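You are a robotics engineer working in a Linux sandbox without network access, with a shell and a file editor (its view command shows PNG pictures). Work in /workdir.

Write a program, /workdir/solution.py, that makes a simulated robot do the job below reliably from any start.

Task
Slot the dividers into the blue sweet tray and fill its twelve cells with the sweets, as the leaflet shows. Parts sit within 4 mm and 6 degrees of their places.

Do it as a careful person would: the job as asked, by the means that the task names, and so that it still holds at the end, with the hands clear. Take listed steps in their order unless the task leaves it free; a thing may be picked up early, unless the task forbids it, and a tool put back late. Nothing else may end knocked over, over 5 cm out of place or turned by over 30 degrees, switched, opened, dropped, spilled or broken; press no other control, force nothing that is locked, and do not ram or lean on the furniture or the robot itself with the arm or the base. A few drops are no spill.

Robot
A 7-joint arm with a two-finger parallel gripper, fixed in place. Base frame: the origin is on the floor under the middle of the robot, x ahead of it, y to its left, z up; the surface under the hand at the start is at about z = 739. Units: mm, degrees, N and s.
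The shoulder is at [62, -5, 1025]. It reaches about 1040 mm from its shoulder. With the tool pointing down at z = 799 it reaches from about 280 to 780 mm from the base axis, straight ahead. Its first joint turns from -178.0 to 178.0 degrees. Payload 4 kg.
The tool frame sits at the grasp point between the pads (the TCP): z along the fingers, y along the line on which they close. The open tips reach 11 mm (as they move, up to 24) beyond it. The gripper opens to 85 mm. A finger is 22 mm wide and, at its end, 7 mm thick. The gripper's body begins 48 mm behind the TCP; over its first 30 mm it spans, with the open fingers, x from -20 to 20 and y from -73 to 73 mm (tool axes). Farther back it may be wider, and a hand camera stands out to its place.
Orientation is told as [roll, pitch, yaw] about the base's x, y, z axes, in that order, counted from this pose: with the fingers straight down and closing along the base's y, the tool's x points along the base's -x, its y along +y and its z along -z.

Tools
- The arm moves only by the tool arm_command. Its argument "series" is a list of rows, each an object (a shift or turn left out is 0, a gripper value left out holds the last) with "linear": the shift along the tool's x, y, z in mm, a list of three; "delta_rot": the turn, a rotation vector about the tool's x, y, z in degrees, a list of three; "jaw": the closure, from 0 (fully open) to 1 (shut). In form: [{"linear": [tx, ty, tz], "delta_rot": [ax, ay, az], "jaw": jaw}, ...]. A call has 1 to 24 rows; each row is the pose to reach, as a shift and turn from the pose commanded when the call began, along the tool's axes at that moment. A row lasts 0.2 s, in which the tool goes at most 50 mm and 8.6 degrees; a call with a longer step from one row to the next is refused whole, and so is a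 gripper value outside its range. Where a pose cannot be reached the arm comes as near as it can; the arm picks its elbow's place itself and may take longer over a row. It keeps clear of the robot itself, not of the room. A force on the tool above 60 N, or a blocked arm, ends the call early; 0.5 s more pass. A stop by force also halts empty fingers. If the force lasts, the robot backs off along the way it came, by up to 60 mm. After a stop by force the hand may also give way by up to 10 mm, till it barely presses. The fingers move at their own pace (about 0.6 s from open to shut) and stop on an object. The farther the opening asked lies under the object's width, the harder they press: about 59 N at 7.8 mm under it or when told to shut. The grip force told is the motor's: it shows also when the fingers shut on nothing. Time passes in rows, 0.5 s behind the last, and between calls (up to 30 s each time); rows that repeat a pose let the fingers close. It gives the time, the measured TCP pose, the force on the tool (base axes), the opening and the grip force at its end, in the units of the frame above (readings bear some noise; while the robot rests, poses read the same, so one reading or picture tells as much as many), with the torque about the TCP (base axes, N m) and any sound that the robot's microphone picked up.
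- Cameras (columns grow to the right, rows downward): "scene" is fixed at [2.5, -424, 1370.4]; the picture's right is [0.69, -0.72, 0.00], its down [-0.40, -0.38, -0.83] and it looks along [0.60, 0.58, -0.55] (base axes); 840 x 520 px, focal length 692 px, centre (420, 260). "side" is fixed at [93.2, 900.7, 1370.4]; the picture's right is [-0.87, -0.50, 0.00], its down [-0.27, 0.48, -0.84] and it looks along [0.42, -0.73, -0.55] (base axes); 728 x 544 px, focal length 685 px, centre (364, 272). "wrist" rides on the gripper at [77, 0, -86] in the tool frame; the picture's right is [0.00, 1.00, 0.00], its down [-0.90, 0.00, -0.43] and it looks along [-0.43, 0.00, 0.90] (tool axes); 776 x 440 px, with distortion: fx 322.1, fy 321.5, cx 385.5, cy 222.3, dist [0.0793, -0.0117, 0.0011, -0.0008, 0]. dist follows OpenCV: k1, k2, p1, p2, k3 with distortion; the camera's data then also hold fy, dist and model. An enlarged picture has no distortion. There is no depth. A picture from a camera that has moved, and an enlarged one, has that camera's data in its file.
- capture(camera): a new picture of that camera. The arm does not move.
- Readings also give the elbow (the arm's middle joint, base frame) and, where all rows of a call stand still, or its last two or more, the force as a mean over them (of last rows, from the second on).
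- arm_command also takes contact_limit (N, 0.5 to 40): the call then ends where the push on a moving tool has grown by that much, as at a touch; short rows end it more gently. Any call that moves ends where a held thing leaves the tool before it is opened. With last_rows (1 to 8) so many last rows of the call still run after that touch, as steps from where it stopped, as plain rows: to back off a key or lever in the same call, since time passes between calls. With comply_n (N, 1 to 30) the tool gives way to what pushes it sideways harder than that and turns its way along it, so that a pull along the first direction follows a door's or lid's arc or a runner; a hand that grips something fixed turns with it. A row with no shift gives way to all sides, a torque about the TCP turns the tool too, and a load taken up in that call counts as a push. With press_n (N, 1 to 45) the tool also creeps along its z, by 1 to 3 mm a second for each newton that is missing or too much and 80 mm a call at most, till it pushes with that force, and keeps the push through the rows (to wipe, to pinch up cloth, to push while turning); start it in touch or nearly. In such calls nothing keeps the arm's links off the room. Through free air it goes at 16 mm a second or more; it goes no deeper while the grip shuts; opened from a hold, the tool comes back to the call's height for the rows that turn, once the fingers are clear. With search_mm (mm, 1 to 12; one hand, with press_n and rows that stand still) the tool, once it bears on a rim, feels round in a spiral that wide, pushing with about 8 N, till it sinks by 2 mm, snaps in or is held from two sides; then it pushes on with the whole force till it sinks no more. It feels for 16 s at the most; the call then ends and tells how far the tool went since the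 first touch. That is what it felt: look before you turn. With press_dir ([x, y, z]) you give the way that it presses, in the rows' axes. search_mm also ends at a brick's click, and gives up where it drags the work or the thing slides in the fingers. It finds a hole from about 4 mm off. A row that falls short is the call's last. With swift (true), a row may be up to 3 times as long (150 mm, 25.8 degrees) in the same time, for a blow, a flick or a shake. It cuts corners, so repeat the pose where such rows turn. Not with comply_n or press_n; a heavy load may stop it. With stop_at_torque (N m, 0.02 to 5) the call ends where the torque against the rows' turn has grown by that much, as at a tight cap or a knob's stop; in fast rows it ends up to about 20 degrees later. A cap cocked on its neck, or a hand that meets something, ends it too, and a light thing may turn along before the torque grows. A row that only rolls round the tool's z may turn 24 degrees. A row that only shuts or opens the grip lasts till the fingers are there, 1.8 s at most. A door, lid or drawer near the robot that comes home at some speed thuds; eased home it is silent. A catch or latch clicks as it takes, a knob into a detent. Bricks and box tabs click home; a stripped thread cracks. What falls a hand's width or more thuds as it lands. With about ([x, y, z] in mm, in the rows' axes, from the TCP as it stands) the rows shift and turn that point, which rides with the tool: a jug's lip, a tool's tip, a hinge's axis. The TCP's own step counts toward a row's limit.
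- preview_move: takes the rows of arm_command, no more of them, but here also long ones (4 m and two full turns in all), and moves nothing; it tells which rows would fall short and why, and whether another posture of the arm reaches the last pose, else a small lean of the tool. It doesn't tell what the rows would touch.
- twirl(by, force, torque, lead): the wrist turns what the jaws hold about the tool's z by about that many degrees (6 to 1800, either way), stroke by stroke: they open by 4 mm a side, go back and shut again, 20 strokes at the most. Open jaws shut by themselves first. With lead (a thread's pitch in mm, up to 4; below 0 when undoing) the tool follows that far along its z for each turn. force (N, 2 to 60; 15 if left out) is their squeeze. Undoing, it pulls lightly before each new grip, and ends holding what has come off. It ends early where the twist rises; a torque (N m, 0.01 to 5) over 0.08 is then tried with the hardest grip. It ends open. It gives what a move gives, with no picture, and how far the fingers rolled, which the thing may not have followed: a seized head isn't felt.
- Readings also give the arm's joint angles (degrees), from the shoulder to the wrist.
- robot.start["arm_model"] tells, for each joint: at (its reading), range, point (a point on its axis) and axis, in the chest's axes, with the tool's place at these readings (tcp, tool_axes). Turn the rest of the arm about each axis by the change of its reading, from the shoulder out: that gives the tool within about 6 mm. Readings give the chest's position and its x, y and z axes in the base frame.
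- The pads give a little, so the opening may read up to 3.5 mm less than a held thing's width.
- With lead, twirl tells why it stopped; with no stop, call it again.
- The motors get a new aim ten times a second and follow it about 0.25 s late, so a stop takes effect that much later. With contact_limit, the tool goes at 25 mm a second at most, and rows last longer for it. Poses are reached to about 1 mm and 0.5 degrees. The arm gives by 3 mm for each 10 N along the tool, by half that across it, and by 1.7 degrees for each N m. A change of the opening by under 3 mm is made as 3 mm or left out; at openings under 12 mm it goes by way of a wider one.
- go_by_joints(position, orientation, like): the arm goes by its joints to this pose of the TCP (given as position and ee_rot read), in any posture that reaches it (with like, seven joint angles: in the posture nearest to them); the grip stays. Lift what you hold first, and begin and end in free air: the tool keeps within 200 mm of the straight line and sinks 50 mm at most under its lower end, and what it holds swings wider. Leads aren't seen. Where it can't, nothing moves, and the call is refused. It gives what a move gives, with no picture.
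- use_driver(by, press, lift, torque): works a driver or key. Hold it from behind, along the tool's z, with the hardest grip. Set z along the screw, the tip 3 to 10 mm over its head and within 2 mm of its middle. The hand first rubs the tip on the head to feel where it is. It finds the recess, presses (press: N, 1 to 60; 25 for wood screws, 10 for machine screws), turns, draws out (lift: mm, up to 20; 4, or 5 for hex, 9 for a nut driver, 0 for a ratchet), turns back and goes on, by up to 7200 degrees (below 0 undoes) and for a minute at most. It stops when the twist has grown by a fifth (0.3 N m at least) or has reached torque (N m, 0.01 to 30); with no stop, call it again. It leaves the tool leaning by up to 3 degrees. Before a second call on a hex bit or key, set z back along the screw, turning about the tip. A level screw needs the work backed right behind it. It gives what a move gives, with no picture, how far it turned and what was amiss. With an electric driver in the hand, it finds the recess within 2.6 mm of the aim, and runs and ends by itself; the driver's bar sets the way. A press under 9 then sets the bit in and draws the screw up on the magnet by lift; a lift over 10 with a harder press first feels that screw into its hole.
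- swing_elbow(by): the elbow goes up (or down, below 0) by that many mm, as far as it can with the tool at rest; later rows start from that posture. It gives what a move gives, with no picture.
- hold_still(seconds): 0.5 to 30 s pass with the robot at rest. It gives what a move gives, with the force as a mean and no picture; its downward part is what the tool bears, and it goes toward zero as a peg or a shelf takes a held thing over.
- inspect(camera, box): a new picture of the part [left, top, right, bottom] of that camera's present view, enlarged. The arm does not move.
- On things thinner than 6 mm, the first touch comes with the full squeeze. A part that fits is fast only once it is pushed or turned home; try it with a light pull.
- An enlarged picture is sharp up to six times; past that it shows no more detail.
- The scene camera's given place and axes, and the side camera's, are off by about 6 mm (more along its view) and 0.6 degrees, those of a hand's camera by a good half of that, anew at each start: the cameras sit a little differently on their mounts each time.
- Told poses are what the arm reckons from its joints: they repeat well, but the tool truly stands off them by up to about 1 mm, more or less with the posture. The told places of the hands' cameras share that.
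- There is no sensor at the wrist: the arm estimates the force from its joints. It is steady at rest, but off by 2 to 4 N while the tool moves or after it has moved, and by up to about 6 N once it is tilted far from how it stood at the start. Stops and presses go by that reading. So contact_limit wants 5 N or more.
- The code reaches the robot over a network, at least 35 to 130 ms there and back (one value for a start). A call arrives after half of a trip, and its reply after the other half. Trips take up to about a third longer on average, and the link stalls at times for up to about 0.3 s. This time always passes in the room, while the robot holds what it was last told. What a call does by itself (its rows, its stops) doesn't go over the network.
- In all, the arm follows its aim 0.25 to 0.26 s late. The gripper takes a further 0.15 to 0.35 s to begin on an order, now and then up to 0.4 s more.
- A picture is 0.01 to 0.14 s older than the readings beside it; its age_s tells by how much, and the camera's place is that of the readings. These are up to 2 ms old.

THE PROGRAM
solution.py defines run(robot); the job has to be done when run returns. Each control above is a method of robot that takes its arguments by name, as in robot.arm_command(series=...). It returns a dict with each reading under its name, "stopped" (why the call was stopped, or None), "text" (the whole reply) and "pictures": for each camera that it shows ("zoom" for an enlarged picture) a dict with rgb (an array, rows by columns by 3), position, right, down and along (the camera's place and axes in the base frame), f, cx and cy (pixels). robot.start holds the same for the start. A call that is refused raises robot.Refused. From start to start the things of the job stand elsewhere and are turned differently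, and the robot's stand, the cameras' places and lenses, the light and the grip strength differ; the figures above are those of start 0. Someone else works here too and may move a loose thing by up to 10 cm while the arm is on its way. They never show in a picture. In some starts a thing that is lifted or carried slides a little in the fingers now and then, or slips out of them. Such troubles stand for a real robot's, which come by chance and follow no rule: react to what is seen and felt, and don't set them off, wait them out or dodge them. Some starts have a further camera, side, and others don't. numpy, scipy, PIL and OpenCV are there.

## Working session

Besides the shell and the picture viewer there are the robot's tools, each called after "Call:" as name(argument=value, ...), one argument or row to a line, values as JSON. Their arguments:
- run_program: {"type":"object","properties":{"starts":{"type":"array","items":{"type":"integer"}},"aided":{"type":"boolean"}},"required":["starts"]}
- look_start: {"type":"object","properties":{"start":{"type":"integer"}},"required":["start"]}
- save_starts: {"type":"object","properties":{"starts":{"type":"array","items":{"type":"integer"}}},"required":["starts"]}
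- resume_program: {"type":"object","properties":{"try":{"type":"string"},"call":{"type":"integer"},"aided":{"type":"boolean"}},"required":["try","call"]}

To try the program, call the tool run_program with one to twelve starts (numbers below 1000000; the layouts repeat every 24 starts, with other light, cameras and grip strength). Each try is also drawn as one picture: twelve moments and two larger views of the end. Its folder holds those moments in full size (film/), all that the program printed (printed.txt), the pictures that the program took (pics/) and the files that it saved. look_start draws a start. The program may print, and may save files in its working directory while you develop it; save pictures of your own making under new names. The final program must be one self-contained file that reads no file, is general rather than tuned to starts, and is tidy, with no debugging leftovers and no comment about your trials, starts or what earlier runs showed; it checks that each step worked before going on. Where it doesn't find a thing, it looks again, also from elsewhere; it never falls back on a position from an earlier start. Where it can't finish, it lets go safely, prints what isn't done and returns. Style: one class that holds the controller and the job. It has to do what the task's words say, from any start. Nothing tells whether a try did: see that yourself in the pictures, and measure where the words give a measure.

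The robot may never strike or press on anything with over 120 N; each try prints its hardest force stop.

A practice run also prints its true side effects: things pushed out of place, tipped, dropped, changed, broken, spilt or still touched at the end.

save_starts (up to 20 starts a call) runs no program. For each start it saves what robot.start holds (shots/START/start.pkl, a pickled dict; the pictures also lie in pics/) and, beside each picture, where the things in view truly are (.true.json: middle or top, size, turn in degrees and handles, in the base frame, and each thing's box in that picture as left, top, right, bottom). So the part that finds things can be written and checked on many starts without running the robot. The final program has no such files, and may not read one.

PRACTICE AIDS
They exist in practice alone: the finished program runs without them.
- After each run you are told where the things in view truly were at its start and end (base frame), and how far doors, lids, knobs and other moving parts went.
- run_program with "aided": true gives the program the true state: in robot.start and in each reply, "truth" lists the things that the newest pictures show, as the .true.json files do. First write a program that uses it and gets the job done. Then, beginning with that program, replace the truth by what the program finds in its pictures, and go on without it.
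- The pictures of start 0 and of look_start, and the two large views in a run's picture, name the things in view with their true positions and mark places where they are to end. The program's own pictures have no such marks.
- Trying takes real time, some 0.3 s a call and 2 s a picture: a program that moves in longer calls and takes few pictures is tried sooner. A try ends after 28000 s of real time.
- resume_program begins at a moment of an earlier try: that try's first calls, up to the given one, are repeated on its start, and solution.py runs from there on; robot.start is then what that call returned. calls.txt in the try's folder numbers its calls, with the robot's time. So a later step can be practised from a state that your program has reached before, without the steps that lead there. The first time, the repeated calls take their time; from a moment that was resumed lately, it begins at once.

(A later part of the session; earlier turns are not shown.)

```bash
cd /workdir && sed -n 1361,1740p dev/main.py
```

```text
                pose = pose_at(foot, heading, lean, spot)
                if beyond_reach(pose) < 9:
                    options.append((strain(pose) + 0.4 * abs(lean - 8) + placing + 3 * (span(sweet, pose) - WIDTH[kind]), pose))
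        if not options:
            raise RuntimeError(f"a {kind} lies out of reach")
        return cheapest(options, lambda pose: crowding(
            min(clearance(shifted(pose, up * UP), span(sweet, pose) + 10, points) for up in (0, 40))))[1]

    def choose_sweet(self, kind, cell):
        """The loose sweet that is handiest for a cell, freshly measured, or None if it has gone."""
        def cost(sweet):
            return apart(sweet["foot"], self.place_of(cell)) + 500 * visits(self.tried, sweet["foot"])

        sweet = min((sweet for sweet in self.sweets if sweet["kind"] == kind), key=cost, default=None)
        if sweet is None:
            return None
        view = self.look_down(sweet["foot"], bearing(sweet["foot"] - SHOULDER))
        found = locate(view, kind, sweet["foot"])
        self.tried += [sweet["foot"]] * (1 if found else 2)
        if found is None:
            return None
        sweet["foot"], sweet["turn"] = found
        for score, other, point in spot_sweets(view, sweet["foot"] + 20 * UP, 100):
            if score > 0.8:
                self.note_sweet(other, point - 20 * UP)
        return sweet

    def take_sweet(self, sweet, cell):
        """Lifts a sweet off the table; False if it is not in the hand afterward."""
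        kind, pose, tries = sweet["kind"], self.plan_grasp(sweet, cell), visits(self.tried, sweet["foot"])
        self.travel(shifted(pose, (40 + OVERLAP[kind] - RIM[kind]) * UP), opening=span(sweet, pose) + 10)
        if not self.move(pose, touch=6, stride=5):
            return False
        found = measure(self.look(), kind, sweet["foot"], sweet["turn"])
        if (found is None or apart(found[0], sweet["foot"]) > 4) and tries < 2:
            return False
        self.pinch(HOLD[kind] - 1.2 * min(tries - 1, 3))
        self.held, self.load = kind, foot_in_hand(kind, pose[4])
        return self.move(shifted(pose, CARRY * UP), stride=10) and self.holding()

    def pinch(self, least):
        """Closes the jaws step by step till they squeeze, or reach the least opening, and lets them come to rest."""
        for opening in np.arange(least, max(self.opening - 3, least + 1), 3.2)[::-1]:
            self.grip(opening)
            if self.reading["grasp_force"] > 3 and self.reading["opening"] > opening + 1:
                break
        self.reading = self.robot.hold_still(seconds=2.5)

    def follow_load(self, view):
        """Follows a sweet that slides along the pads; False if it is not seen between them."""
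        position, axes = self.hand()
        foot = position + axes @ self.load
        found = measure(view, self.held, foot, self.pose[3])
        if found:
            ray = found[0] + OUTLINES[self.held][2] * UP - view["eye"]
            slid = found[0] - foot
            self.load = self.load + (slid - ray * (slid @ ray) / (ray @ ray)) @ axes * [1, 0, 1]
        return found is not None

    def holding(self, view=None):
        """Whether the load is still in the hand. A tart is too soft to be felt."""
        if self.held == "divider":
            there = self.reading["opening"] > 1.2 and self.reading["grasp_force"] > 1.5
        else:
            seen = self.follow_load(view or self.look())
            there = self.reading["grasp_force"] > 1.5 or (seen and self.held == "tart")
        if not there:
            self.held = self.load = None
        return there

    def set_down(self, sweet, lean, roll=0.0, turns=(-80, -40, 0, 40, 80), handy=(0, 720)):
        """Sets the held sweet on a free spot in easy reach, where it can be taken anew; returns the spot."""
        points, options = self.obstacles(sweet), []
        for foot in grid(self.in_tray(0, -90, 0), self.tray[3], (320, 140), 20.0).reshape(-1, 3):
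            if not self.over_tray(foot, 30) and apart(foot, self.pose) < 350:
                reach = apart(foot, SHOULDER)
                cost = 0.3 * abs(reach - np.clip(reach, *handy)) + 0.04 * apart(foot, self.pose)
                poses = [pose_at(foot, bearing(foot - SHOULDER) + turn, lean, self.load, roll) for turn in turns]
                options += [(cost + strain(pose), pose) for pose in poses]
        pose = cheapest(options, lambda pose: crowding(clearance(pose, self.opening + 14, points, self.load) - 8))[1]
        foot = pose[:3] + tool_axes(*pose[3:]) @ self.load
        if self.travel(shifted(pose, CARRY * UP)):
            self.move(shifted(pose, UP), touch=6, stride=5)
        self.release(self.opening + 14, abs(roll))
        return foot

    def release(self, opening, draw_back=0.0):
        self.held = self.load = None
        self.grip(opening)
        if draw_back:
            self.move(shifted(self.pose, -draw_back * self.aim[1][:, 2]), stride=8)
        self.rise(50, stride=10)

    def carry_to(self, kind, cell, lean):
        """Brings the held sweet over its cell, with the camera inside the rim; False if it was lost."""
        turn = self.plan_placing(kind, cell, lean, self.pose[3])[1]
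        pose = pose_at(self.place_of(cell, CARRY), self.tray[3] + turn, lean, self.load)
        right, ahead, _ = self.tray_coordinates(pose[:3] + tool_axes(*pose[3:]) @ CAMERA)
        inside = np.clip([right, ahead], 20 - TRAY_HALF, TRAY_HALF - 20)
        return self.travel(into_reach(shifted(pose, self.in_tray(*inside, 0) - self.in_tray(right, ahead, 0)), -5))

    def put_sweet(self, kind, cell):
        """Lets the held sweet down into its cell; False if it was lost or the way down is blocked."""
        lean = self.pose[4]
        for again in (False, True):
            if not self.carry_to(kind, cell, lean):
                return False
            view = self.look()
            if not self.holding(view):
                return False
            if again or self.track_tray(view):
                break
        turn = 45 * round((self.pose[3] - self.tray[3]) / 45)
        pose = self.cell_pose(cell, turn, lean, self.load)
        if not self.move(np.r_[pose[:2], self.pose[2] - 4, pose[3:]], stride=12):
            return False
        for _ in range(2):
            self.move(pose, touch=6, stride=5)
            if not self.held or self.hand()[0][2] > pose[2] + 4:
                return False
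            self.follow_load(self.look())
            pose = self.cell_pose(cell, turn, lean, self.load)
            if apart(pose, self.hand()[0]) < 1.2:
                break
        self.release(LET_GO[kind])
        return True

    def nudge(self, kind, top, shift, twist=0.0):
        """Slides and turns a sweet with the fingertips on its top: by touch, or by height if it is soft."""
        heading = self.tray[3] + wrap(bearing(shift) + 90 - self.tray[3], 180)

        def pose(point, turned, lean):
            return pose_at(point, turned, lean, np.array([-9 * np.sign(lean), 0, tip_reach(16)]))

        turned, lean = min(product((heading, self.tray[3]), range(0, 51, 5)),
                           key=lambda way: strain(pose(top, *way)) + way[1] + 0.1 * abs(way[0] - heading))
        first = pose(top, turned, lean)
        self.travel(shifted(first, 15 * UP), opening=16)
        self.move(shifted(first, 2 * UP), touch=5, stride=4)
        touched = not self.move(shifted(first, (-3.5 if kind == "tart" else -9) * UP), touch=5, stride=1)
        depth = first[2] - self.pose[2] + 1.2 * touched
        self.move(shifted(first, -depth * UP), pose(top + shift - depth * UP, turned + twist, lean), stride=1.5)
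        self.rise(50, stride=10)

    def cell_empty(self, view, cell):
        """Whether all that shows of a cell's floor is smooth."""
        floor = grid(self.place_of(cell), self.tray[3], (24, 24), 1.0)
        mouth = self.tray_coordinates(floor + (view["eye"] - floor) * PLATE_HEIGHT / (view["eye"] - floor)[..., 2:])
        in_sight = (np.abs(mouth[..., :2] - CELL * np.array(cell)) < 23).all(-1)
        slope = ndimage.gaussian_gradient_magnitude(np.log(sample(view, floor)[..., 0] + 25), 1.0, truncate=2)
        return np.mean(slope[in_sight] > 0.1) < 0.08

    def look_into(self, cell, heading):
        view = self.look_down(self.place_of(cell, 0), heading)
        return view if self.track_tray(view) else self.look_down(self.place_of(cell, 0), self.tray[3])

    def misplacement(self, kind, cell, foot, turn):
        """How far a sweet sits off its place, as a share of the 4 mm and 6 degrees that are allowed."""
        return max(apart(foot, self.place_of(cell)) / 4, (kind == "square") * abs(wrap(turn - self.tray[3], 90)) / 6)

    def settle(self, kind, cell):
        """Checks that a sweet stands upright in its cell, centres it if need be, and notes how well it sits."""
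        self.filled.pop(cell, None)
        for nudges in range(5):
            found = locate(self.look_into(cell, self.pose[3]), kind, self.place_of(cell), False)
            if found is None:
                return False
            off = self.misplacement(kind, cell, *found)
            if off < 0.7 or nudges == 4:
                self.filled[cell] = off
                return True
            self.nudge(kind, found[0] + HEIGHT[kind] * UP, self.place_of(cell) - found[0],
                       (kind == "square") * wrap(self.tray[3] - found[1], 90))

    def as_expected(self, view, kind, cell):
        """Whether a cell that was filled shows its sweet well placed, and any other its bare floor."""
        if cell not in self.filled:
            return self.cell_empty(view, cell)
        found = locate(view, kind, self.place_of(cell), False)
        return found is not None and self.misplacement(kind, cell, *found) < 0.8

    def check_cells(self, kinds):
        """Looks into all cells and settles the sweets of these kinds; returns where something lies amiss."""
        doubtful, perched = [], []
        for side in (-1, 1):
            view = self.look_into((side, 0), self.tray[3])
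            doubtful += [(kind, cell) for kind in FILLING for cell in FILLING[kind]
                         if cell[0] * side > 0 and not self.as_expected(view, kind, cell)]
            spots = spot_sweets(view, self.place_of((side, 0), GRID_TOP + 20), 110, {kind: MARKS[kind] for kind in kinds})
            perched += [point for score, _, point in spots if score > 0.6 and self.over_tray(point)
                        and all(apart(self.place_of(cell), point) > 20 for cell in self.filled)]
        return perched + [self.place_of(cell) for kind, cell in doubtful if not (kind in kinds and self.settle(kind, cell))]

    def bring_sweet(self, kind, cell):
        """Brings a sweet into a cell, by way of the table if it has to be taken anew; False if that failed."""
        for relays in range(3):
            sweet = self.choose_sweet(kind, cell)
            if sweet is None:
                return False
            if not self.take_sweet(sweet, cell):
                self.release(self.opening + 12)
                return False
            if self.opening <= HOLD[kind] and self.plan_placing(kind, cell, self.pose[4])[0] <= RELAY_COST * (1 + relays):
                self.sweets = [other for other in self.sweets if other is not sweet]
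                return self.put_sweet(kind, cell) and self.settle(kind, cell)
            sweet["foot"] = self.set_down(sweet, self.pose[4])
        return False

    def fill(self, kind):
        """Fills the empty cells for a kind of sweet."""
        setbacks = 0
        while self.vacant(kind):
            if not self.bring_sweet(kind, self.vacant(kind)[0]):
                setbacks += 1
                if setbacks > 12:
                    raise RuntimeError(f"a {kind} could not be put in its cell")
                self.let_go()
                self.take_stock(kind)

    # ------------------------------------------------------------ a sweet that has fallen

    def take_stock(self, kind):
        """Finds out anew where the sweets are, and gets back one of this kind that cannot be taken as it lies."""
        guesses = self.check_cells([kind])
        self.survey()
        awkward = [sweet["foot"] for sweet in self.sweets if sweet["kind"] == kind and visits(self.tried, sweet["foot"]) > 2]
        self.sweets = [sweet for sweet in self.sweets if not visits(awkward, sweet["foot"])]
        if self.missing(kind):
            known = [sweet["foot"] for sweet in self.sweets] + [self.place_of(cell) for cell in self.filled]
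            new = [point for point in spot_arrivals(self.surveys[0], self.surveys[-1], kind, self.in_tray(0, -60, 15))
                   if not visits(known, point)]
            new.sort(key=lambda point: visits(self.searched, point) + 0.5 * self.over_tray(point, 5))
            guesses += awkward + new[:4]
        self.retrieve_sweet(kind, guesses)

    def find_body(self, kind, guesses):
        """Middle and turn of a sweet that lies anyhow near one of the guesses, or None."""
        known, fits = [sweet["foot"] for sweet in self.sweets] + [self.place_of(cell) for cell in self.filled], []
        for guess in guesses:
            foot = np.r_[guess[:2], self.tray[2] + TRAY_FLOOR * self.over_tray(guess)]
            out = bearing(guess - SHOULDER)
            self.searched.append(guess)
            views = [self.look_down(foot, out, 60 * unit(out + turn)) for turn in (120, 0, -120)]
            if self.over_tray(foot):
                self.track_tray(min(views, key=lambda view: apart(view["eye"], self.tray)))
            fits.append(max((fit_body(views, kind, foot, known, seed) for seed in range(3)), key=lambda fit: fit[0]))
            if fits[-1][0] > 0.62:
                break
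        score, *body = max(fits, key=lambda fit: fit[0], default=[0])
        return body if score > 0.52 else None

    def plan_body_grasp(self, kind, centre, turn, points, earlier):
        """How tight the best grasp on a sweet that lies anyhow is; its pose, the width there and the opening."""
        def tightness(grasp):
            pose, width, opening = grasp
            return pinching(min(clearance(shifted(pose, lift * UP), gap, points)
                                for lift, gap in ((0, width), (0, opening), (20, opening))))

        skin, options = centre + turn.apply(shape(kind, 2000)[1]), []
        for heading, lean in product(bearing(centre - SHOULDER) + np.arange(-105, 106, 5.0), (-40, -30, -15, 0, 8, 15, 30, 40, 50)):
            axes = tool_axes(heading, lean)
            x, y, z = np.abs(turn.inv().apply(axes[:, 1]))
            skew = np.degrees(np.arccos(min(max(x, y, z) if kind == "square" else max(np.hypot(x, y), z), 1)))
            cost = strain(pose_at(centre, heading, lean, 15 * UP)) + 1.5 * skew + 0.6 * righting(kind, turn.apply(UP) @ axes)[0]
            for aim in (centre, centre + 6 * UP):
                _, across, along = ((skin - aim) @ axes)[np.abs((skin - aim) @ axes[:, 0]) < 11].T
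                for overlap in np.arange(5.5, 11 - along.min(), 2.5):
                    width, higher = (np.ptp(across[along < along.min() + overlap - back]) for back in (1, 4.5))
                    pose = pose_at(aim, heading, lean, (tip_reach(width) - along.min() - overlap) * UP)
                    options += [(cost + 300 / overlap + 4 * (width - higher) ** 2 - slack, (pose, width, width + slack))
                                for slack in (10, 4, 1) if width - higher < 5]
        grasp = cheapest(options, lambda grasp: tightness(grasp) + 20 * sum(np.abs(grasp[0] - pose).max() < 12 for pose in earlier))[1]
        return tightness(grasp), grasp

    def retrieve_sweet(self, kind, guesses):
        """Stands a sweet that has tipped over, or lies on something, upright on a free spot."""
        grasps = []
        for _ in range(8):
            body = self.find_body(kind, guesses)
            if body is None:
                return
            centre, turn = body
            skin, foot, guesses = centre + turn.apply(shape(kind)[1]), np.r_[centre[:2], self.tray[2]], [centre]
            upright = turn.apply(UP)[2] > 0.97 and skin[:, 2].min() < foot[2] + 8
            if upright and self.adopt(kind, foot, bearing(turn.apply(unit(0.0)))):
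                return
            things, floors = self.surroundings(skin)
            points = np.vstack([things[apart(things, centre) < things[:, 2] - foot[2] + 110], floors[apart(floors, centre) < 45]])
            cost, (pose, width, opening) = self.plan_body_grasp(kind, centre, turn, points, grasps)
            shifts = grid(0 * UP, 0.0, (14, 14), 0.5).reshape(-1, 3)
            shift = shifts[cKDTree(things[:, :2]).query((centre + shifts)[:, :2])[0].argmax()]
            if cost > NO_ROOM and np.linalg.norm(shift) > 2:
                self.nudge(kind, np.r_[centre[:2], skin[:, 2].max()], shift)
                continue
            grasps.append(pose)
            self.travel(shifted(pose, 40 * UP), opening=opening)
            if self.move(pose, touch=6, stride=4) or self.pose[2] < pose[2] + 3:
                self.pinch(width - (3 + min(len(grasps), 3) if kind == "tart" else 14))
                guesses.insert(0, self.stand_up(kind, centre, turn))
            self.rise(60, stride=10)
        raise RuntimeError(f"a {kind} that has fallen could not be set upright")

    def adopt(self, kind, foot, turn):
        """Takes an upright sweet as it stands, if that is in a cell of its own or on the table."""
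        for cell in self.vacant(kind):
            if self.misplacement(kind, cell, foot, turn) < 0.7:
                self.filled[cell] = 0.7
                return True
        if self.over_tray(foot) or visits(self.tried, foot) > 2:
            return False
        self.note_sweet(kind, foot)
        self.clutter = self.clutter[apart(self.clutter, foot) > 31]
        return True

    def stand_up(self, kind, centre, turn):
        """Lifts the sweet between the pads and sets it down as upright as the hand allows; returns where."""
        position, axes = self.hand()
        up = turn.apply(UP) @ axes
        askew, lean, roll = righting(kind, up)
        corners, level = turn.apply(shape(kind)[0]) @ axes, tool_axes(0, lean, roll)[2]
        self.held, self.load = kind, (centre - position) @ axes + ((corners @ level).min() - abs(roll) / 8) * level
        self.move(shifted(self.pose, (CARRY + 15) * UP), stride=8)
        if not self.held:
            self.release(self.opening + 12)
            return centre
        if askew < 40:
            spot = self.set_down(None, lean, roll)
        else:  # It may need another turn, so its top has to point sideways, where the hand leans farthest.
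            spot = self.set_down(None, lean, roll, (0,) if abs(up[1]) > 0.7 else (-80, 80), (480, 620))
        self.tried = [foot for foot in self.tried if apart(foot, spot) > 40]
        return spot

    # ------------------------------------------------------------ the job

    def let_go(self):
        """Sets down what the hand still holds, and lifts the hand clear."""
        if self.held:
            self.rise(CARRY + 20, stride=10)
        if self.held == "divider":
            self.load = self.load - PLATE_HEIGHT * tool_axes(0, self.pose[4])[2]
            self.lay_on_tray(0, self.pose[4], 25)
        elif self.held:
            self.set_down(None, self.pose[4])
        self.rise(50)

    def undone(self):
        """What is left of the job, in words."""
        left = [f"{len(DIVIDERS) - len(self.slotted)} dividers to slot in"] * (len(self.slotted) < len(DIVIDERS))
        left += [f"{len(self.vacant(kind))} {kind}s to put in" for kind in FILLING if self.vacant(kind)]
        return left + [f"a {kind} to centre" for kind in FILLING for cell in FILLING[kind] if self.filled.get(cell, 0) > 1]

    def work(self):
        if not any(self.calibrate() for _ in range(3)):
            raise RuntimeError("the tray could not be measured")
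        for length, place in DIVIDERS:
            self.slot_divider(length, (self.side * place[0], place[1]))
        self.surveys.clear()
        self.survey()
        for _ in range(3):
            for kind in FILLING:
                self.fill(kind)
            if not self.check_cells(FILLING):
                break
        self.find_tray()

    def run(self):
        try:
            self.work()
        except (RuntimeError, self.robot.Refused) as trouble:
            print(f"Stopped: {trouble}.")
            if self.mount.any():
                with suppress(RuntimeError, self.robot.Refused):
                    self.let_go()
        print("Not done: " + ", ".join(self.undone()) if self.undone() else "The tray is filled.")


def run(robot):
    TrayFiller(robot).run()
```

```bash
cd /workdir && export OMP_NUM_THREADS=1 && dev/E 039 239 2>&1 | cut -c1-900; cat dev/L; ls runs/039_start239; grep -n "" runs/039_start239/log.txt | wc -l; cat dev/dbg.py
```

```text
start239 take_p S |ta LEFT[take_swe]@293 ok |ta T |ta LEFT[take_swe]@395 ok |ta set_do LEFT[take_swe]@475 set_do LEFT[take_swe]@505 LEFT[take_swe]@506 LEFT[take_swe]@507 set_do S B0/0@582 up B0/0@615 |ta set_do set_do LEFT[take_swe]@697 set_do ok S nobody@775 |ta LEFT[take_swe]@793 set_do set_do LEFT[take_swe]@855 set_do S B0/0@931 up B0/0@964 |ta set_do LEFT[take_swe]@1014 set_do LEFT[take_swe]@1044 LEFT[take_swe]@1045 set_do S nobody@1111 |ta LEFT[take_swe]@1129 LEFT[take_swe]@1130 ok |sq ok |sq ok |sq ok |sq ok |dr T |dr ok |ba ok |ba ok
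#!/bin/bash
# L run start from to
sed -n "$3,$4p" /workdir/runs/$1_start$2/log.txt | grep -v "^ *> \(measure\|plan_gr\|track\|held\|sweet_pl\)\|inspect" | sed 's/  */ /g; s/\[ /[/g; s/ \]/]/g; s/ t [0-9.]* / /; s/capture wrist/cap/' | uniq | cut -c1-${5:-170}
calls.txt
film
film.png
log.txt
pics
printed.txt
solution.py
survey.pkl
v1.pkl
v10.pkl
v100.pkl
v111.pkl
v113.pkl
v115.pkl
v117.pkl
v119.pkl
v121.pkl
v123.pkl
v125.pkl
v128.pkl
v13.pkl
v130.pkl
v132.pkl
v134.pkl
v136.pkl
v138.pkl
v142.pkl
v149.pkl
v15.pkl
v151.pkl
v153.pkl
v156.pkl
v160.pkl
v163.pkl
v166.pkl
v173.pkl
v176.pkl
v179.pkl
v18.pkl
v183.pkl
v185.pkl
v188.pkl
v195.pkl
v197.pkl
v199.pkl
v202.pkl
v206.pkl
v208.pkl
v211.pkl
v218.pkl
v224.pkl
v227.pkl
v235.pkl
v24.pkl
v241.pkl
v244.pkl
v254.pkl
v260.pkl
v262.pkl
v264.pkl
v266.pkl
v268.pkl
v270.pkl
v272.pkl
v274.pkl
v276.pkl
v278.pkl
v280.pkl
v282.pkl
v284.pkl
v286.pkl
v288.pkl
v290.pkl
v292.pkl
v307.pkl
v309.pkl
v311.pkl
v313.pkl
v316.pkl
v323.pkl
v329.pkl
v332.pkl
v339.pkl
v345.pkl
v348.pkl
v35.pkl
v355.pkl
v357.pkl
v363.pkl
v365.pkl
v367.pkl
v37.pkl
v371.pkl
v374.pkl
v377.pkl
v380.pkl
v382.pkl
v384.pkl
v386.pkl
v388.pkl
v390.pkl
v392.pkl
v394.pkl
v396.pkl
v398.pkl
v4.pkl
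v401.pkl
v410.pkl
v416.pkl
v419.pkl
v427.pkl
v43.pkl
v433.pkl
v436.pkl
v445.pkl
v451.pkl
v453.pkl
v456.pkl
v458.pkl
v460.pkl
v462.pkl
v464.pkl
v466.pkl
v468.pkl
v470.pkl
v472.pkl
v474.pkl
v476.pkl
v478.pkl
v480.pkl
v482.pkl
v484.pkl
v499.pkl
v501.pkl
v503.pkl
v505.pkl
v508.pkl
v515.pkl
v521.pkl
v524.pkl
v532.pkl
v538.pkl
v54.pkl
v541.pkl
v550.pkl
v556.pkl
v558.pkl
v56.pkl
v560.pkl
v562.pkl
v564.pkl
v566.pkl
v568.pkl
v570.pkl
v572.pkl
v574.pkl
v576.pkl
v578.pkl
v580.pkl
v582.pkl
v584.pkl
v587.pkl
v596.pkl
v598.pkl
v6.pkl
v601.pkl
v605.pkl
v607.pkl
v610.pkl
v616.pkl
v618.pkl
v62.pkl
v621.pkl
v625.pkl
v627.pkl
v630.pkl
v636.pkl
v638.pkl
v641.pkl
v645.pkl
v647.pkl
v650.pkl
v656.pkl
v658.pkl
v661.pkl
v665.pkl
v667.pkl
v670.pkl
v676.pkl
v679.pkl
v682.pkl
v686.pkl
v688.pkl
v691.pkl
v697.pkl
v699.pkl
v702.pkl
v706.pkl
v709.pkl
v712.pkl
v718.pkl
v720.pkl
v723.pkl
v727.pkl
v73.pkl
v730.pkl
v733.pkl
v739.pkl
v741.pkl
v744.pkl
v748.pkl
v75.pkl
v750.pkl
v753.pkl
v759.pkl
v761.pkl
v764.pkl
v768.pkl
v770.pkl
v772.pkl
v774.pkl
v8.pkl
v81.pkl
v92.pkl
v94.pkl
1595
import sys,time,pickle,traceback,functools
import numpy as np, main
from main import *
np.set_printoptions(precision=1,suppress=True,linewidth=250)
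cv2.setNumThreads(1)
T0=time.time(); LIMIT=2700
FULL=[0]
LOG=open('log.txt','w'); depth=[0]; hush=[0]
def say(*a): print(' '*depth[0]+' '.join(fmt(x) for x in a),file=LOG,flush=True)
def fmt(x):
    if isinstance(x,dict): return 'view' if 'rgb' in x else '{'+' '.join(fmt(v) for v in x.values())+'}'
    if isinstance(x,Rotation): u=x.apply(UP); return f'R{np.degrees(np.arccos(u[2])):.0f}/{bearing(u):.0f}'+(' '+' '.join(f'{q:.2f}' for q in x.as_rotvec()) if FULL[0] else '')
    if isinstance(x,(tuple,list)): return '('+' '.join(fmt(v) for v in x)+')'
    if isinstance(x,np.ndarray): return str(x.round(1)) if x.size<8 else f'<{len(x)}>'
    if isinstance(x,(float,np.floating)): return f'{x:.3g}' if abs(x)<10 else f'{x:.1f}'
    return str(x)
class Spy:
    def __init__(s,r): s.r=r; s.start=r.start; s.Refused=r.Refused; s.n=0; s.job=None; s.old=None
    def __getattr__(s,name):
        def call(**k):
            if time.time()-T0>LIMIT: raise TimeoutError('practice time limit')
            r=getattr(s.r,name)(**k); s.n+=name!='preview_move'
            if 'position' in r:
                say(f'#{s.n}',name[:3],len(k.get('series',[])),'t',r['time_s'],np.array(r['position']),'F',np.array(r['ft_force']),'op',r['opening'],r['grasp_force'],'j',np.array(r['joint angles']).astype(int),('STOP '+r['stopped'][:45]) if r['stopped'] else '',*['SHORT '+l for l in r['text'].split('\n') if 'out of reach' in l],*['SOUND '+l for l in r['text'].split('\n') if 'sound' in l or 'heard' in l])
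            elif name in('capture','inspect'):
                say(f'#{s.n}',name,k['camera']); s.truth(r)
                j=s.job; pickle.dump(dict(pic={k:(v if k!='rgb' else cv2.imencode('.png',v)[1]) for k,v in list(r['pictures'].values())[0].items()},hand=j.hand(),opening=j.reading['opening'],mount=j.mount,tray=j.tray,load=j.load,truth=r.get('truth')),open(f'v{s.n}.pkl','wb')) if KEEP else 0
            return r
        return call
    def truth(s,r):
        T=r.get('truth'); j=s.job
        if not T: return
        p,R=j.hand(); s.T=T
        for t in T:
            c=np.array(t['centre'])
            if 'tray' in t['name']: s.tray=t
            elif j.load is not None and np.linalg.norm(c-p)<42: say('   HELD',t['name'],(c-p)@R,'tilt',t['tilt'],'yaw',wrap(t['yaw']-j.pose[3],90))
KEEP=False; LEAF='fit_body misplacement plan_body_grasp pinch fit_plate pinch_divider let_go_of_divider measure well_placed plan_grasp holding fit_divider spot_rack'.split()
def trace(f,name):
    @functools.wraps(f)
    def g(*a,**k):
        name in LEAF or say('>',name,*[x for x in a if not isinstance(x,TrayFiller)]); depth[0]+=1
        hush[0]+=name=='spot_plate'
        try: r=f(*a,**k)
        finally: depth[0]-=1; hush[0]-=name=='spot_plate'
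        j=a[0]; ex=[]
        if name in('track_tray','find_tray','calibrate'):
            ex=[j.tray]; t=j.robot.__dict__.get('tray')
            if t: ex+=['err',j.tray-np.r_[t['centre'][:2],t['foot_top_z'][0],t['yaw']+90]]
        if name=='holding': ex=['load',j.load]
        if name=='survey': ex=[len(j.sweets),[(s['kind'],j.tray_coordinates(s['foot'])[:2].astype(int)) for s in j.sweets],len(j.clutter)]; pickle.dump((j.clutter,j.sweets,j.tray),open('survey.pkl','wb'))
        if name=='plan_grasp': ex=['room',clearance(r,span(a[1],r)+10,j.obstacles(a[1])),'turn',r[3]-bearing(r[:3]-SHOULDER)]
        if name=='misplacement': ex=[j.tray_coordinates(a[3])[:2]-CELL*np.array(a[2])]
        if name=='misplacement' and j.robot.__dict__.get('T'):
            t=j.robot.tray; A=np.array([unit(t['yaw']),unit(t['yaw']+90),UP]); c=np.array(t['centre'])
            e=[(A@(x['centre']-c)-[*CELL*np.array(a[2]),0],x['tilt'],wrap(x['yaw']-t['yaw'],90)) for x in j.robot.T if a[1] in x['name']]; ex+=[a[1],a[2],'TRUE',*[x for x in e if np.abs(x[0]).max()<35]]
        if name=='find_plate' and j.robot.__dict__.get('T'):
            t=min((t for t in j.robot.T if 'divider' in t['name']),key=lambda t:np.linalg.norm(t['centre']-r[:3])+abs(wrap(t['yaw']-r[3],180))); ex=['tray',j.tray_coordinates(r[:3]),'err',r[:3]-t['centre'],wrap(r[3]-t['yaw'],180),'tilt',t['tilt']]
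        if name=='find_body' and r and j.robot.__dict__.get('T'):
            t=min((t for t in j.robot.T if a[1] in t['name']),key=lambda t:np.linalg.norm(t['centre']-r[0]),default=None); ex=['at',j.tray_coordinates(r[0])]+(['err',r[0]-t['centre'],'tilt',t['tilt']] if t and apart(t['centre'],r[0])<25 else [])
        if name=='measure' and r: ex=['off',(r[0]-a[2])]
        FULL[0]=name=='fit_body'
        if name!='fit_plate' or not hush[0]: say('<',name,r,*ex)
        return r
    return g
QUIET='as_expected vacant missing look_into undone work in_rack off_centre plan_face_grasp sight_divider standing_edges look_round surroundings plan_edge_grasp tries_at follow_load cell_empty hand hand_pose move arrived grip rise view_of look look_closer look_from in_tray tray_coordinates over_tray obstacles span run travel cell_pose plan_placing place_of note_sweet squeezing look_down carry_to release'.split()
def go(robot,body=None,keep=False):
    global KEEP; KEEP=keep
    for n,f in list(vars(TrayFiller).items()):
        if callable(f) and not isinstance(f,staticmethod) and not n.startswith('_') and n not in QUIET: setattr(TrayFiller,n,trace(f,n))
    for n in ('fit_divider','spot_rack','measure','fit_plate','spot_plate','fit_body'): setattr(main,n,trace(getattr(main,n),n))
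    spy=Spy(robot); job=spy.job=TrayFiller(spy); t0=time.time()
    try: body(job) if body else job.run()
    except Exception: say(traceback.format_exc()); print(traceback.format_exc()[-200:])
    print('real',round(time.time()-t0),'cpu',round(time.process_time()))
```

```bash
cd /workdir && dev/L 039 239 280 300 200; echo ......; dev/L 039 239 432 520 200
```

```text
 > take_sweet {tart [556.1 246.2 735.5] 0} (-1.5 1)
 < plan_grasp [557.7 249. 769.3 60. -10. 0.] room 14.1 turn 33.4
 #139 arm 24 [526.9 255.7 811.3] F [-0.5 -1.2 -1.] op 54.1 0.1 j [25 50 -10 74 13 65 20] 
 #140 arm 5 [557.1 248.6 798.6] F [-0.1 -0.6 -0.9] op 54.1 0 j [24 54 -10 69 14 66 22] 
 #141 arm 7 [557.8 249.1 769.6] F [-1.1 0. -1.8] op 54.1 0 j [24 56 -9 69 14 63 21] 
 #142 cap
 < measure ([555.4 244.4 735.5] 0) off [-0.7 -1.8 0.]
 #143 arm 1 [557.8 249.3 769.9] F [-1.2 0.6 -0.4] op 50.0 0 j [24 56 -9 70 14 63 21] 
 #144 arm 1 [557.8 249.3 769.9] F [-1.2 0.6 -0.4] op 47.3 0 j [24 56 -9 70 14 63 21] 
 #145 arm 1 [557.8 249.3 769.9] F [-1.2 0.6 -0.4] op 44.0 0 j [24 56 -9 70 14 63 21] 
 #146 arm 1 [558. 249.2 770.3] F [-1. 0.1 -0.1] op 40.5 1.3 j [24 56 -9 70 14 63 21] 
 #147 hol 0 [557.7 249.1 769.7] F [0.3 -0.3 -1.6] op 41.1 0.5 j [24 56 -9 69 14 63 21] 
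 < pinch None
 #148 arm 6 [557.7 249.1 776.2] F [0.8 1. -0.9] op 41.1 1.4 j [24 56 -9 69 14 64 21] STOP stopped in row 1: the held thing left the too
 #149 cap
 HELD coconut tart [1.4 -0.5 23.3] tilt 0 yaw 33.1
 < measure ([555.4 245.5 742.3] 0) off [-0.7 -0.7 0.]
 < holding True load [2.2 0. 33.5]
 #150 arm 6 [557.5 249.2 811.5] F [-0.5 0.3 -1.7] op 41.1 1.2 j [24 53 -10 68 14 68 22] 
 #151 cap
 HELD coconut tart [1.3 -0.2 22.6] tilt 0 yaw 33.0
......
 > choose_sweet tart (1.5 -1)
 #207 arm 17 [353.6 -77.6 847.9] F [-0.9 0.3 -1.3] op 85.2 0.1 j [-30 17 -19 132 13 25 -14] 
 #208 cap
 < measure ([419.5 -94.8 735.5] 0) off [-1.4 1.6 0.]
 < choose_sweet {tart [419.5 -94.8 735.5] 0}
 > take_sweet {tart [419.5 -94.8 735.5] 0} (1.5 -1)
 < plan_grasp [419.5 -94.8 768.4 -15. 0. 0.] room 26.7 turn -0.223
 #209 arm 7 [419.8 -95.5 797.8] F [-0.2 0.2 -2.1] op 54.1 0.1 j [-26 33 -15 119 16 30 -15] 
 #210 arm 7 [420. -95.6 768.8] F [-0.9 0. -1.2] op 54.1 0 j [-24 36 -12 120 17 25 -17] 
 #211 cap
 < measure ([418.9 -95.2 735.5] 0) off [-0.6 -0.3 0.]
 #212 arm 1 [420.1 -95.7 769.] F [-0.9 0. -1.3] op 50.0 0 j [-24 36 -12 120 17 25 -17] 
 #213 arm 1 [420.1 -95.7 769.] F [-1. -0.1 -1.3] op 46.8 0.1 j [-24 36 -12 120 17 25 -17] 
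 #214 arm 1 [420.1 -95.7 769.] F [-0.9 -0.1 -1.3] op 44.0 0 j [-24 36 -12 120 17 25 -17] 
 #215 arm 1 [420.1 -95.6 769.3] F [-1. 0.2 -0.5] op 40.8 1.3 j [-24 36 -12 120 17 25 -17] 
 #216 hol 0 [420.1 -95.6 769.3] F [-0.9 0.1 -0.3] op 40.8 1.5 j [-24 36 -12 120 17 25 -17] 
 < pinch None
 #217 arm 6 [419.9 -94.7 810.4] F [0.3 -0.2 -2.3] op 40.8 1 j [-27 31 -17 118 16 32 -16] 
 #218 cap
 HELD coconut tart [-0. -0.7 22.4] tilt 0 yaw 13.0
 < measure ([419.6 -94.6 777.5] 0) off [-0.2 0. 0.]
 < holding True load [-0.1 0. 32.8]
 < take_sweet True
 > set_down {tart [419.5 -94.8 735.5] 0} 0
 #219 arm 2 [423. -95.9 810.4] F [-0.3 0. -3.] op 40.8 0.9 j [-27 31 -17 117 16 32 -15] 
 #220 arm 10 [423.3 -95.9 769.6] F [-1. -1.3 -1.7] op 40.8 1.2 j [-24 36 -13 119 19 25 -18] 
 #221 arm 1 [423.3 -95.9 769.6] F [-1. -1.4 -1.5] op 54.4 0.1 j [-24 36 -13 119 19 25 -18] 
 #222 arm 5 [422.6 -95.3 805.2] F [-0.9 0.8 -1.9] op 54.4 0 j [-26 32 -15 118 16 31 -16] 
 < set_down [422.7 -95.8 735.5]
 > choose_sweet tart (1.5 -1)
 #223 arm 7 [356. -78.6 848.1] F [1. 0.5 -1.3] op 85.2 0.1 j [-30 17 -18 132 14 26 -14] 
 #224 cap
 < measure ([422.6 -94.8 735.5] 0) off [-1.2 1. 0.]
 < choose_sweet {tart [422.6 -94.8 735.5] 0}
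 > take_sweet {tart [422.6 -94.8 735.5] 0} (1.5 -1)
 < plan_grasp [422.6 -94.8 768.4 -15. 0. 0.] room 25.4 turn -0.351
 #225 arm 7 [422.6 -94.7 798.] F [-1.3 0. -1.6] op 54.4 0 j [-26 33 -16 118 17 30 -17] 
 #226 arm 7 [422.4 -94.4 768.2] F [-0.1 1. -0.6] op 54.4 0.1 j [-24 37 -13 119 19 25 -18] 
 #227 cap
 < measure ([422.4 -95.4 735.5] 0) off [-0.1 -0.6 0.]
 #228 arm 1 [422.4 -94.5 768.3] F [-0.1 1. -0.6] op 48.5 0.1 j [-24 37 -13 119 19 25 -18] 
 #229 arm 1 [422.4 -94.5 768.3] F [-0.1 0.9 -0.6] op 45.2 0 j [-24 37 -13 119 19 25 -18] 
 #230 arm 1 [422.4 -94.5 768.4] F [0. 0.9 -0.5] op 42.3 0.1 j [-24 37 -13 119 19 25 -18] 
 #231 arm 1 [422.4 -94.4 768.4] F [-0.6 1.2 -0.4] op 40.0 1.7 j [-24 37 -13 119 19 25 -18] STOP stopped in row 1: the held thing left the too
 #232 arm 1 [422.4 -94.5 768.4] F [-0.6 1.2 -0.5] op 40.0 1.5 j [-24 37 -13 119 19 25 -18] 
 #233 hol 0 [422.5 -94.4 768.4] F [-0.7 1.2 -0.5] op 40.0 1.9 j [-24 37 -13 119 19 25 -18] 
 < pinch None
 #234 arm 6 [422.9 -95.1 810.5] F [-0.3 0.6 -2.2] op 40.0 0.9 j [-27 31 -16 118 16 32 -16] 
 #235 cap
 HELD coconut tart [1. -0.4 21.5] tilt 0 yaw 13.0
 < measure ([423. -95.2 777.6] 0) off [0.1 -0. 0.]
 < holding True load [0.1 0. 32.9]
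 < take_sweet True
 > set_down {tart [422.6 -94.8 735.5] 0} 0
 #236 arm 2 [422.8 -95. 810.1] F [-0.3 0.6 -2.2] op 40.0 1.5 j [-27 31 -16 118 16 32 -16] 
 #237 arm 10 [422.6 -95.6 769.6] F [-1. 0. -2.] op 40.0 1 j [-24 36 -13 119 18 25 -18] 
 #238 arm 1 [422.7 -95.6 769.8] F [-1.1 0. -1.9] op 52.9 0 j [-24 36 -13 119 18 25 -18] 
 #239 arm 5 [422.7 -96.3 806.2] F [-0.3 -0.6 -1.6] op 52.9 0.1 j [-26 32 -16 118 16 31 -15] 
 < set_down [422.7 -95.8 735.5]
 > choose_sweet tart (1.5 -1)
 #240 arm 7 [355.6 -78.3 847.8] F [1. -1.7 -2.] op 85.2 0.1 j [-30 18 -18 132 13 26 -14] 
 #241 cap
 < measure ([423.1 -95. 735.5] 0) off [-1.7 0.8 0.]
 < choose_sweet {tart [423.1 -95. 735.5] 0}
 > take_sweet {tart [423.1 -95. 735.5] 0} (1.5 -1)
 < plan_grasp [423.1 -95. 768.4 -15. 0. 0.] room 25.4 turn -0.333
 #242 arm 7 [422.9 -95. 797.8] F [-0.3 -0.7 -1.7] op 54.4 0.1 j [-27 33 -16 118 17 30 -17] 
 #243 arm 7 [423.4 -95.3 768.3] F [1.1 -1.1 -0.4] op 54.4 0.2 j [-25 37 -13 119 19 25 -18] 
 #244 cap
 < measure ([423.1 -95.5 735.5] 0) off [-0. -0.5 0.]
 #245 arm 1 [423.5 -95.4 768.4] F [1.1 -1. -0.5] op 50.3 0.3 j [-25 37 -13 119 19 25 -18] 
 #246 arm 1 [423.5 -95.4 768.4] F [1. -1.1 -0.4] op 47.3 0.1 j [-25 37 -13 119 19 25 -18] 
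 #247 arm 1 [423.5 -95.4 768.4] F [1. -1.1 -0.5] op 44.4 0.1 j [-25 37 -13 119 19 25 -18] 
 #248 arm 1 [423.2 -95.5 768.2] F [-0.3 -0.5 -1.4] op 41.7 0.1 j [-24 37 -13 119 19 25 -18] STOP stopped in row 1: the held thing left the too
 #249 arm 1 [423.1 -95.5 768.2] F [-0.3 -0.5 -1.5] op 42.0 0.4 j [-24 37 -13 119 19 25 -18] STOP stopped in row 1: the held thing left the too
 #250 arm 1 [423. -95.5 768.2] F [0.2 -1.1 -1.] op 39.6 2.5 j [-24 37 -13 119 19 25 -18] STOP stopped in row 1: the held thing left the too
 #251 arm 1 [423.1 -95.5 768.4] F [0.2 -1.2 -0.7] op 38.8 2.4 j [-24 37 -13 119 19 25 -18] 
 #252 hol 0 [423. -95.5 768.4] F [0.2 -1.1 -0.8] op 38.8 2.4 j [-24 37 -13 119 19 25 -18] 
 < pinch None
 #253 arm 6 [423.2 -95.1 810.2] F [-0.3 -0.7 -0.8] op 38.8 2.5 j [-27 31 -16 118 16 32 -16] 
 #254 cap
 HELD coconut tart [0.7 -0.3 21.2] tilt 0 yaw 14.0
 < measure ([423.3 -95. 777.3] 0) off [0.1 0.1 0.]
 < holding True load [0.1 0. 32.9]
 < take_sweet True
 > set_down {tart [423.1 -95. 735.5] 0} 0
 #255 arm 2 [422.3 -95.8 810.2] F [-0.3 -0.8 -0.9] op 38.8 1.6 j [-27 31 -16 118 16 32 -15] 
 #256 arm 10 [422.8 -95.7 769.7] F [1.2 -1. -0.6] op 38.8 2.2 j [-24 36 -13 119 18 25 -18] 
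 #257 arm 1 [422.9 -95.8 769.8] F [1.2 -1. -0.4] op 52.4 0.1 j [-24 36 -13 119 18 25 -18] 
```

```bash
cd /workdir && grep -n "survey\|plan_grasp\|set_down\|put_sweet\|find_tray\|misplacement\|check_cells" runs/039_start239/log.txt | sed 's/  */ /g' | cut -c1-330 | head -90
```

```text
2: > find_tray
9: < find_tray view [682.3 30.6 736.7 -13.2] err [-3.7 0.6 0.7 -0.2]
61: > find_tray
64: < find_tray view [685.1 31.1 735.5 -12.7] err [-0.9 0.1 -0.5 0.3]
105: > find_tray
108: < find_tray view [685.1 31. 735.5 -12.7] err [-0.9 0. -0.5 0.3]
149: > find_tray
152: < find_tray view [685.3 31.1 735.5 -12.7] err [-0.7 0.1 -0.5 0.3]
193: > find_tray
196: < find_tray view [685.3 31. 735.5 -12.7] err [-0.7 0. -0.5 0.3]
237: > find_tray
240: < find_tray view [685.7 30.7 735.5 -12.5] err [-0.3 -0.3 -0.5 0.5]
244:> survey
272:< survey None 12 ((ball [-176 -86]) (ball [305 41]) (drop [-181 -5]) (drop [209 -18]) (tart [ 278 -179]) (tart [ 180 -232]) (tart [-181 -172]) (tart [-286 -127]) (square [ 274 -253]) (square [-260 -31]) (square [203 46]) (square [-294 170])) 7754
281: < plan_grasp [557.7 249. 769.3 60. -10. 0. ] room 14.1 turn 33.4
304: > put_sweet tart (-1.5 1)
319: < put_sweet True
326: < misplacement 0.122 [ 0.2 -0.5] tart (-1.5 1) TRUE ([0.4 0.1 0. ] 0 -11.0)
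337: < plan_grasp [ 448.5 -201.5 768.9 -30. 5. 0. ] room 37.4 turn -2.58
353: > put_sweet tart (1.5 1)
367: < put_sweet True
374: < misplacement 0.0996 [-0.3 0.2] tart (1.5 1) TRUE
384: < plan_grasp [619.8 337.2 769.3 30. 10. 0. ] room 27.3 turn -1.06
406: > put_sweet tart (-1.5 -1)
421: < put_sweet True
428: < misplacement 0.122 [-0.3 -0.4] tart (-1.5 -1) TRUE ([-0.1 -0.2 0. ] 0 -10.0)
438: < plan_grasp [419.5 -94.8 768.4 -15. 0. 0. ] room 26.7 turn -0.223
455: > set_down {tart [419.5 -94.8 735.5] 0} 0
460: < set_down [422.7 -95.8 735.5]
467: < plan_grasp [422.6 -94.8 768.4 -15. 0. 0. ] room 25.4 turn -0.351
485: > set_down {tart [422.6 -94.8 735.5] 0} 0
490: < set_down [422.7 -95.8 735.5]
497: < plan_grasp [423.1 -95. 768.4 -15. 0. 0. ] room 25.4 turn -0.333
517: > set_down {tart [423.1 -95. 735.5] 0} 0
522: < set_down [422.7 -95.8 735.5]
527: > check_cells (tart)
533: < misplacement 0.104 [ 0.1 -0.4] tart (-1.5 1) TRUE ([0.4 0.1 0. ] 0 -11.0)
535: < misplacement 0.239 [-0.4 -0.9] tart (-1.5 -1) TRUE ([-0.1 -0.2 0. ] 0 -10.0)
541: < misplacement 0.168 [-0.2 0.6] tart (1.5 1) TRUE
542: < check_cells ()
543: > survey
570: < survey None 9 ((ball [-176 -87]) (ball [305 39]) (drop [-181 -7]) (drop [209 -19]) (tart [ 179 -229]) (square [ 273 -254]) (square [-259 -31]) (square [203 46]) (square [-294 170])) 8914
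584: < misplacement 47.5 [ 86.8 -169.1] tart (1.5 -1) TRUE
597: > set_down None -40 0
602: < set_down [427. -76.5 735.5]
617: < misplacement 45.5 [ 67.3 -169. ] tart (1.5 -1) TRUE
628: < plan_grasp [426.7 -75.4 768.4 -30. 0. 0. ] room 24.0 turn -18.4
645: > set_down {tart [426.7 -75.4 735.5] 0} 0
650: < set_down [422.7 -96. 735.5]
657: < plan_grasp [422.6 -95.1 768.4 -15. 0. 0. ] room 27.3 turn -0.304
674: > set_down {tart [422.6 -95.1 735.5] 0} 0
679: < set_down [422.7 -96. 735.5]
686: < plan_grasp [423.1 -94.9 768.4 -15. 0. 0. ] room 27.0 turn -0.351
708: > set_down {tart [423.1 -94.9 735.5] 0} 0
713: < set_down [422.7 -96. 735.5]
718: > check_cells (tart)
724: < misplacement 0.202 [-0.4 -0.7] tart (-1.5 -1) TRUE ([-0.1 -0.2 0. ] 0 -10.0)
730: < misplacement 0.151 [-0.2 0.6] tart (1.5 1) TRUE
737: < misplacement 0.131 [ 0.3 -0.4] tart (-1.5 1) TRUE ([0.4 0.1 0. ] 0 -11.0)
739: < check_cells ()
740: > survey
772: < survey None 9 ((ball [-175 -88]) (ball [305 40]) (drop [-181 -7]) (drop [210 -18]) (tart [ 180 -229]) (square [ 274 -255]) (square [-259 -33]) (square [204 46]) (square [-294 169])) 7991
785: < plan_grasp [422.8 -94.1 768.4 -15. 0. 0. ] room 28.2 turn -0.452
804: > set_down {tart [422.8 -94.1 735.5] 0} 0
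809: < set_down [423.1 -94.9 735.5]
816: < plan_grasp [423.7 -93.7 768.4 -15. 0. 0. ] room 28.6 turn -0.557
834: > set_down {tart [423.7 -93.7 735.5] 0} 0
839: < set_down [423.1 -94.9 735.5]
846: < plan_grasp [423.3 -94.1 768.4 -15. 0. 0. ] room 28.4 turn -0.485
865: > set_down {tart [423.3 -94.1 735.5] 0} 0
870: < set_down [423.1 -94.9 735.5]
875: > check_cells (tart)
881: < misplacement 0.0383 [0.1 0. ] tart (-1.5 1) TRUE ([0.4 0.1 0. ] 0 -11.0)
883: < misplacement 0.215 [-0.4 -0.8] tart (-1.5 -1) TRUE ([-0.1 -0.2 0. ] 0 -10.0)
889: < misplacement 0.174 [-0.3 0.6] tart (1.5 1) TRUE
890: < check_cells ()
891: > survey
919: < survey None 9 ((ball [-176 -87]) (ball [305 39]) (drop [-180 -5]) (drop [210 -19]) (tart [ 180 -228]) (square [ 274 -254]) (square [-258 -31]) (square [204 45]) (square [-294 170])) 8095
933: < misplacement 47.4 [ 87.5 -168.1] tart (1.5 -1) TRUE
946: > set_down None -40 0
951: < set_down [426.8 -75.8 735.5]
966: < misplacement 45.4 [ 68. -168.4] tart (1.5 -1) TRUE
977: < plan_grasp [427.1 -75.8 768.4 -30. 0. 0. ] room 21.9 turn -18.3
994: > set_down {tart [427.1 -75.8 735.5] 0} 0
999: < set_down [422.4 -95.3 735.5]
1006: < plan_grasp [422.1 -94.4 768.4 -15. 0. 0. ] room 25.2 turn -0.384
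1024: > set_down {tart [422.1 -94.4 735.5] 0} 0
1029: < set_down [422.4 -95.3 735.5]
1036: < plan_grasp [423.2 -94.6 768.4 -15. 0. 0. ] room 25.0 turn -0.399
1055: > set_down {tart [423.2 -94.6 735.5] 0} 0
```

View /workdir/runs/039_start239/film.png

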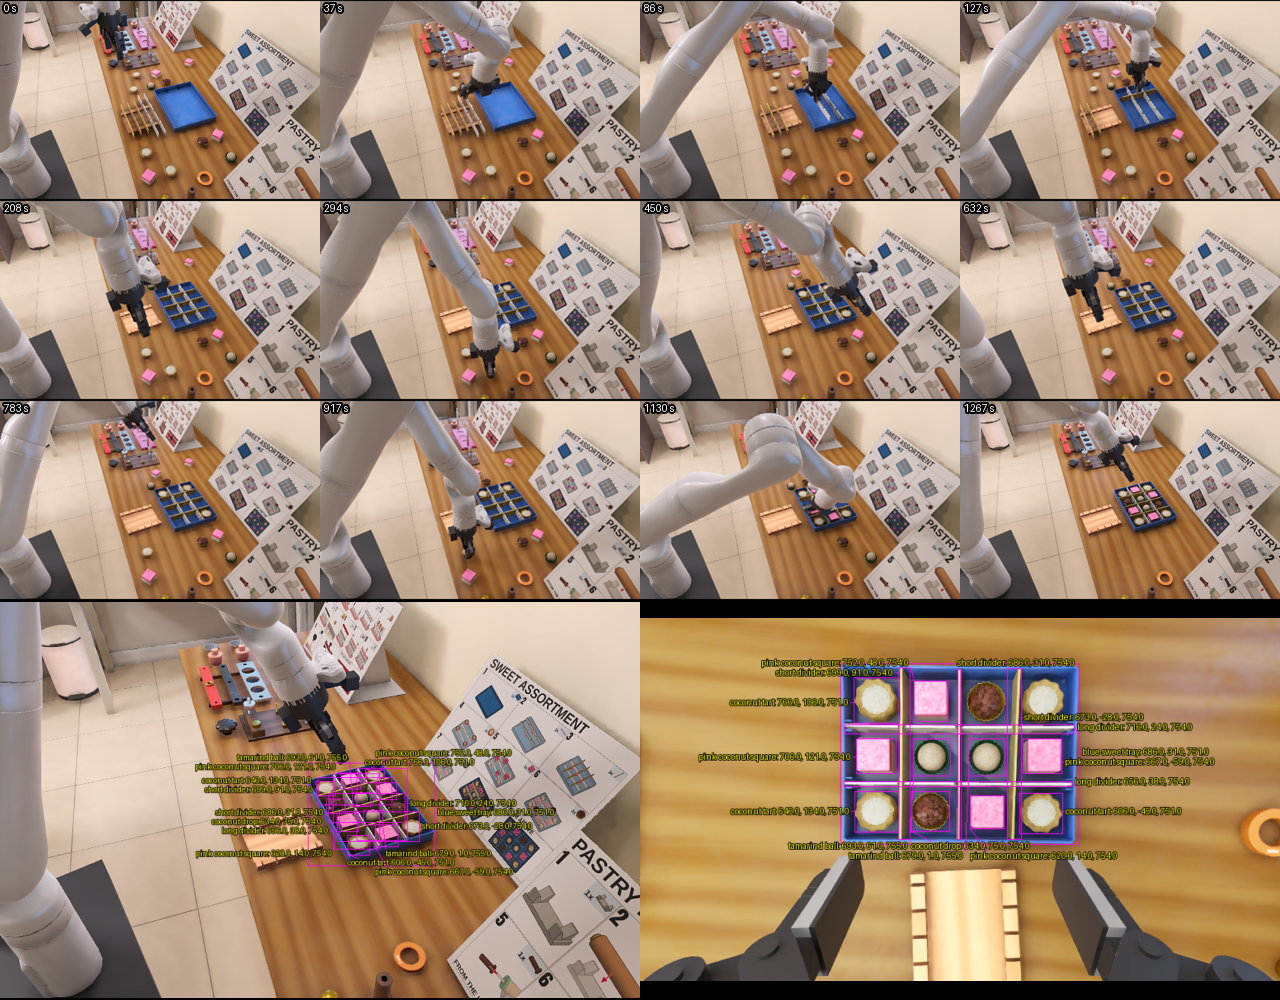

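```bash
cd /workdir && sed -n 244,272p runs/039_start239/log.txt | grep -o "^ *#[0-9]* capture" | tr -dc '0-9\n' | tr '\n' ' '; echo; cat dev/rv.py; cat dev/res.py; sed -n 1055,1135p runs/039_start239/log.txt | grep "survey\|plan_grasp" | sed 's/  */ /g' | cut -c1-260
```

```text
113 115 117 119 121 123 125 128 130 132 134 136 
import sys,pickle,glob,time; sys.path.insert(0,'/workdir/dev')
from main import *
np.set_printoptions(precision=2,suppress=True,linewidth=200)
def rv(run,n,blank=True):
    d=pickle.load(open(f'/workdir/runs/{run}/v{n}.pkl','rb')); p=d['pic']; p['rgb']=cv2.imdecode(p['rgb'],1)
    v=make_view(p,d['mount'] if np.linalg.norm(p['position']-d['hand'][0])<200 else np.zeros(6))
    if blank: blank_hand(v,*d['hand'],d['opening'],1.0)
    return v,d
def save(name,im): cv2.imwrite(f'/workdir/dev/{name}.png',np.nan_to_num(im,nan=0).clip(0,255).astype(np.uint8)[:,:,::-1])
def show(items,cols=2,w=776):
    ims=[]
    for run,n in items:
        im=rv(run,n,False)[1]['pic']['rgb']; im=cv2.resize(im,(w,w*440//776),interpolation=cv2.INTER_AREA); cv2.putText(im,f'{run} {n}',(2,12),0,0.45,(255,255,0)); ims.append(im)
    ims+=[ims[0]*0]*(-len(ims)%cols); save('a',np.vstack([np.hstack(ims[i:i+cols]) for i in range(0,len(ims),cols)]))
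if __name__=='__main__':
    show([(sys.argv[1],int(n)) for n in sys.argv[4:]],int(sys.argv[2]),int(sys.argv[3]))
import sys; sys.path.insert(0,'/workdir/dev')
RUN,VIEW,FILLED,KIND='037_start228',242,[(-1.5,1)],'tart'
def body(j):
    from dbg import np,pickle,DIVIDERS,unit,say
    import re
    d=pickle.load(open(f'/workdir/runs/{RUN}/v{VIEW}.pkl','rb')); j.mount,j.tray=d['mount'],d['tray']
    l=[l for l in open(f'/workdir/runs/{RUN}/log.txt') if '< fit_divider (' in l][-1]; x=[float(q) for q in re.findall(r'-?\d+\.?\d*',l)]
    j.side=1 if (x[3]-j.tray[3]+180)%360>180 else -1; h=x[3]-90*j.side; j.rack=np.r_[x[:3]+58*unit(h),h]
    j.slot=0; j.slotted=list(DIVIDERS); j.filled={c:0 for c in FILLED}
    j.survey(); j.take_stock(KIND)
def run(robot):
    import dbg; dbg.LIMIT=1200; dbg.go(robot,body,True)
 > survey
 < survey None 9 ((ball [304 40]) (ball [-176 -87]) (drop [-181 -6]) (drop [209 -19]) (tart [ 181 -230]) (square [ 273 -254]) (square [204 46]) (square [-260 -33]) (square [-293 170])) 8655
 < plan_grasp [422.1 -95.7 768.4 -15. 0. 0. ] room 27.3 turn -0.19
```

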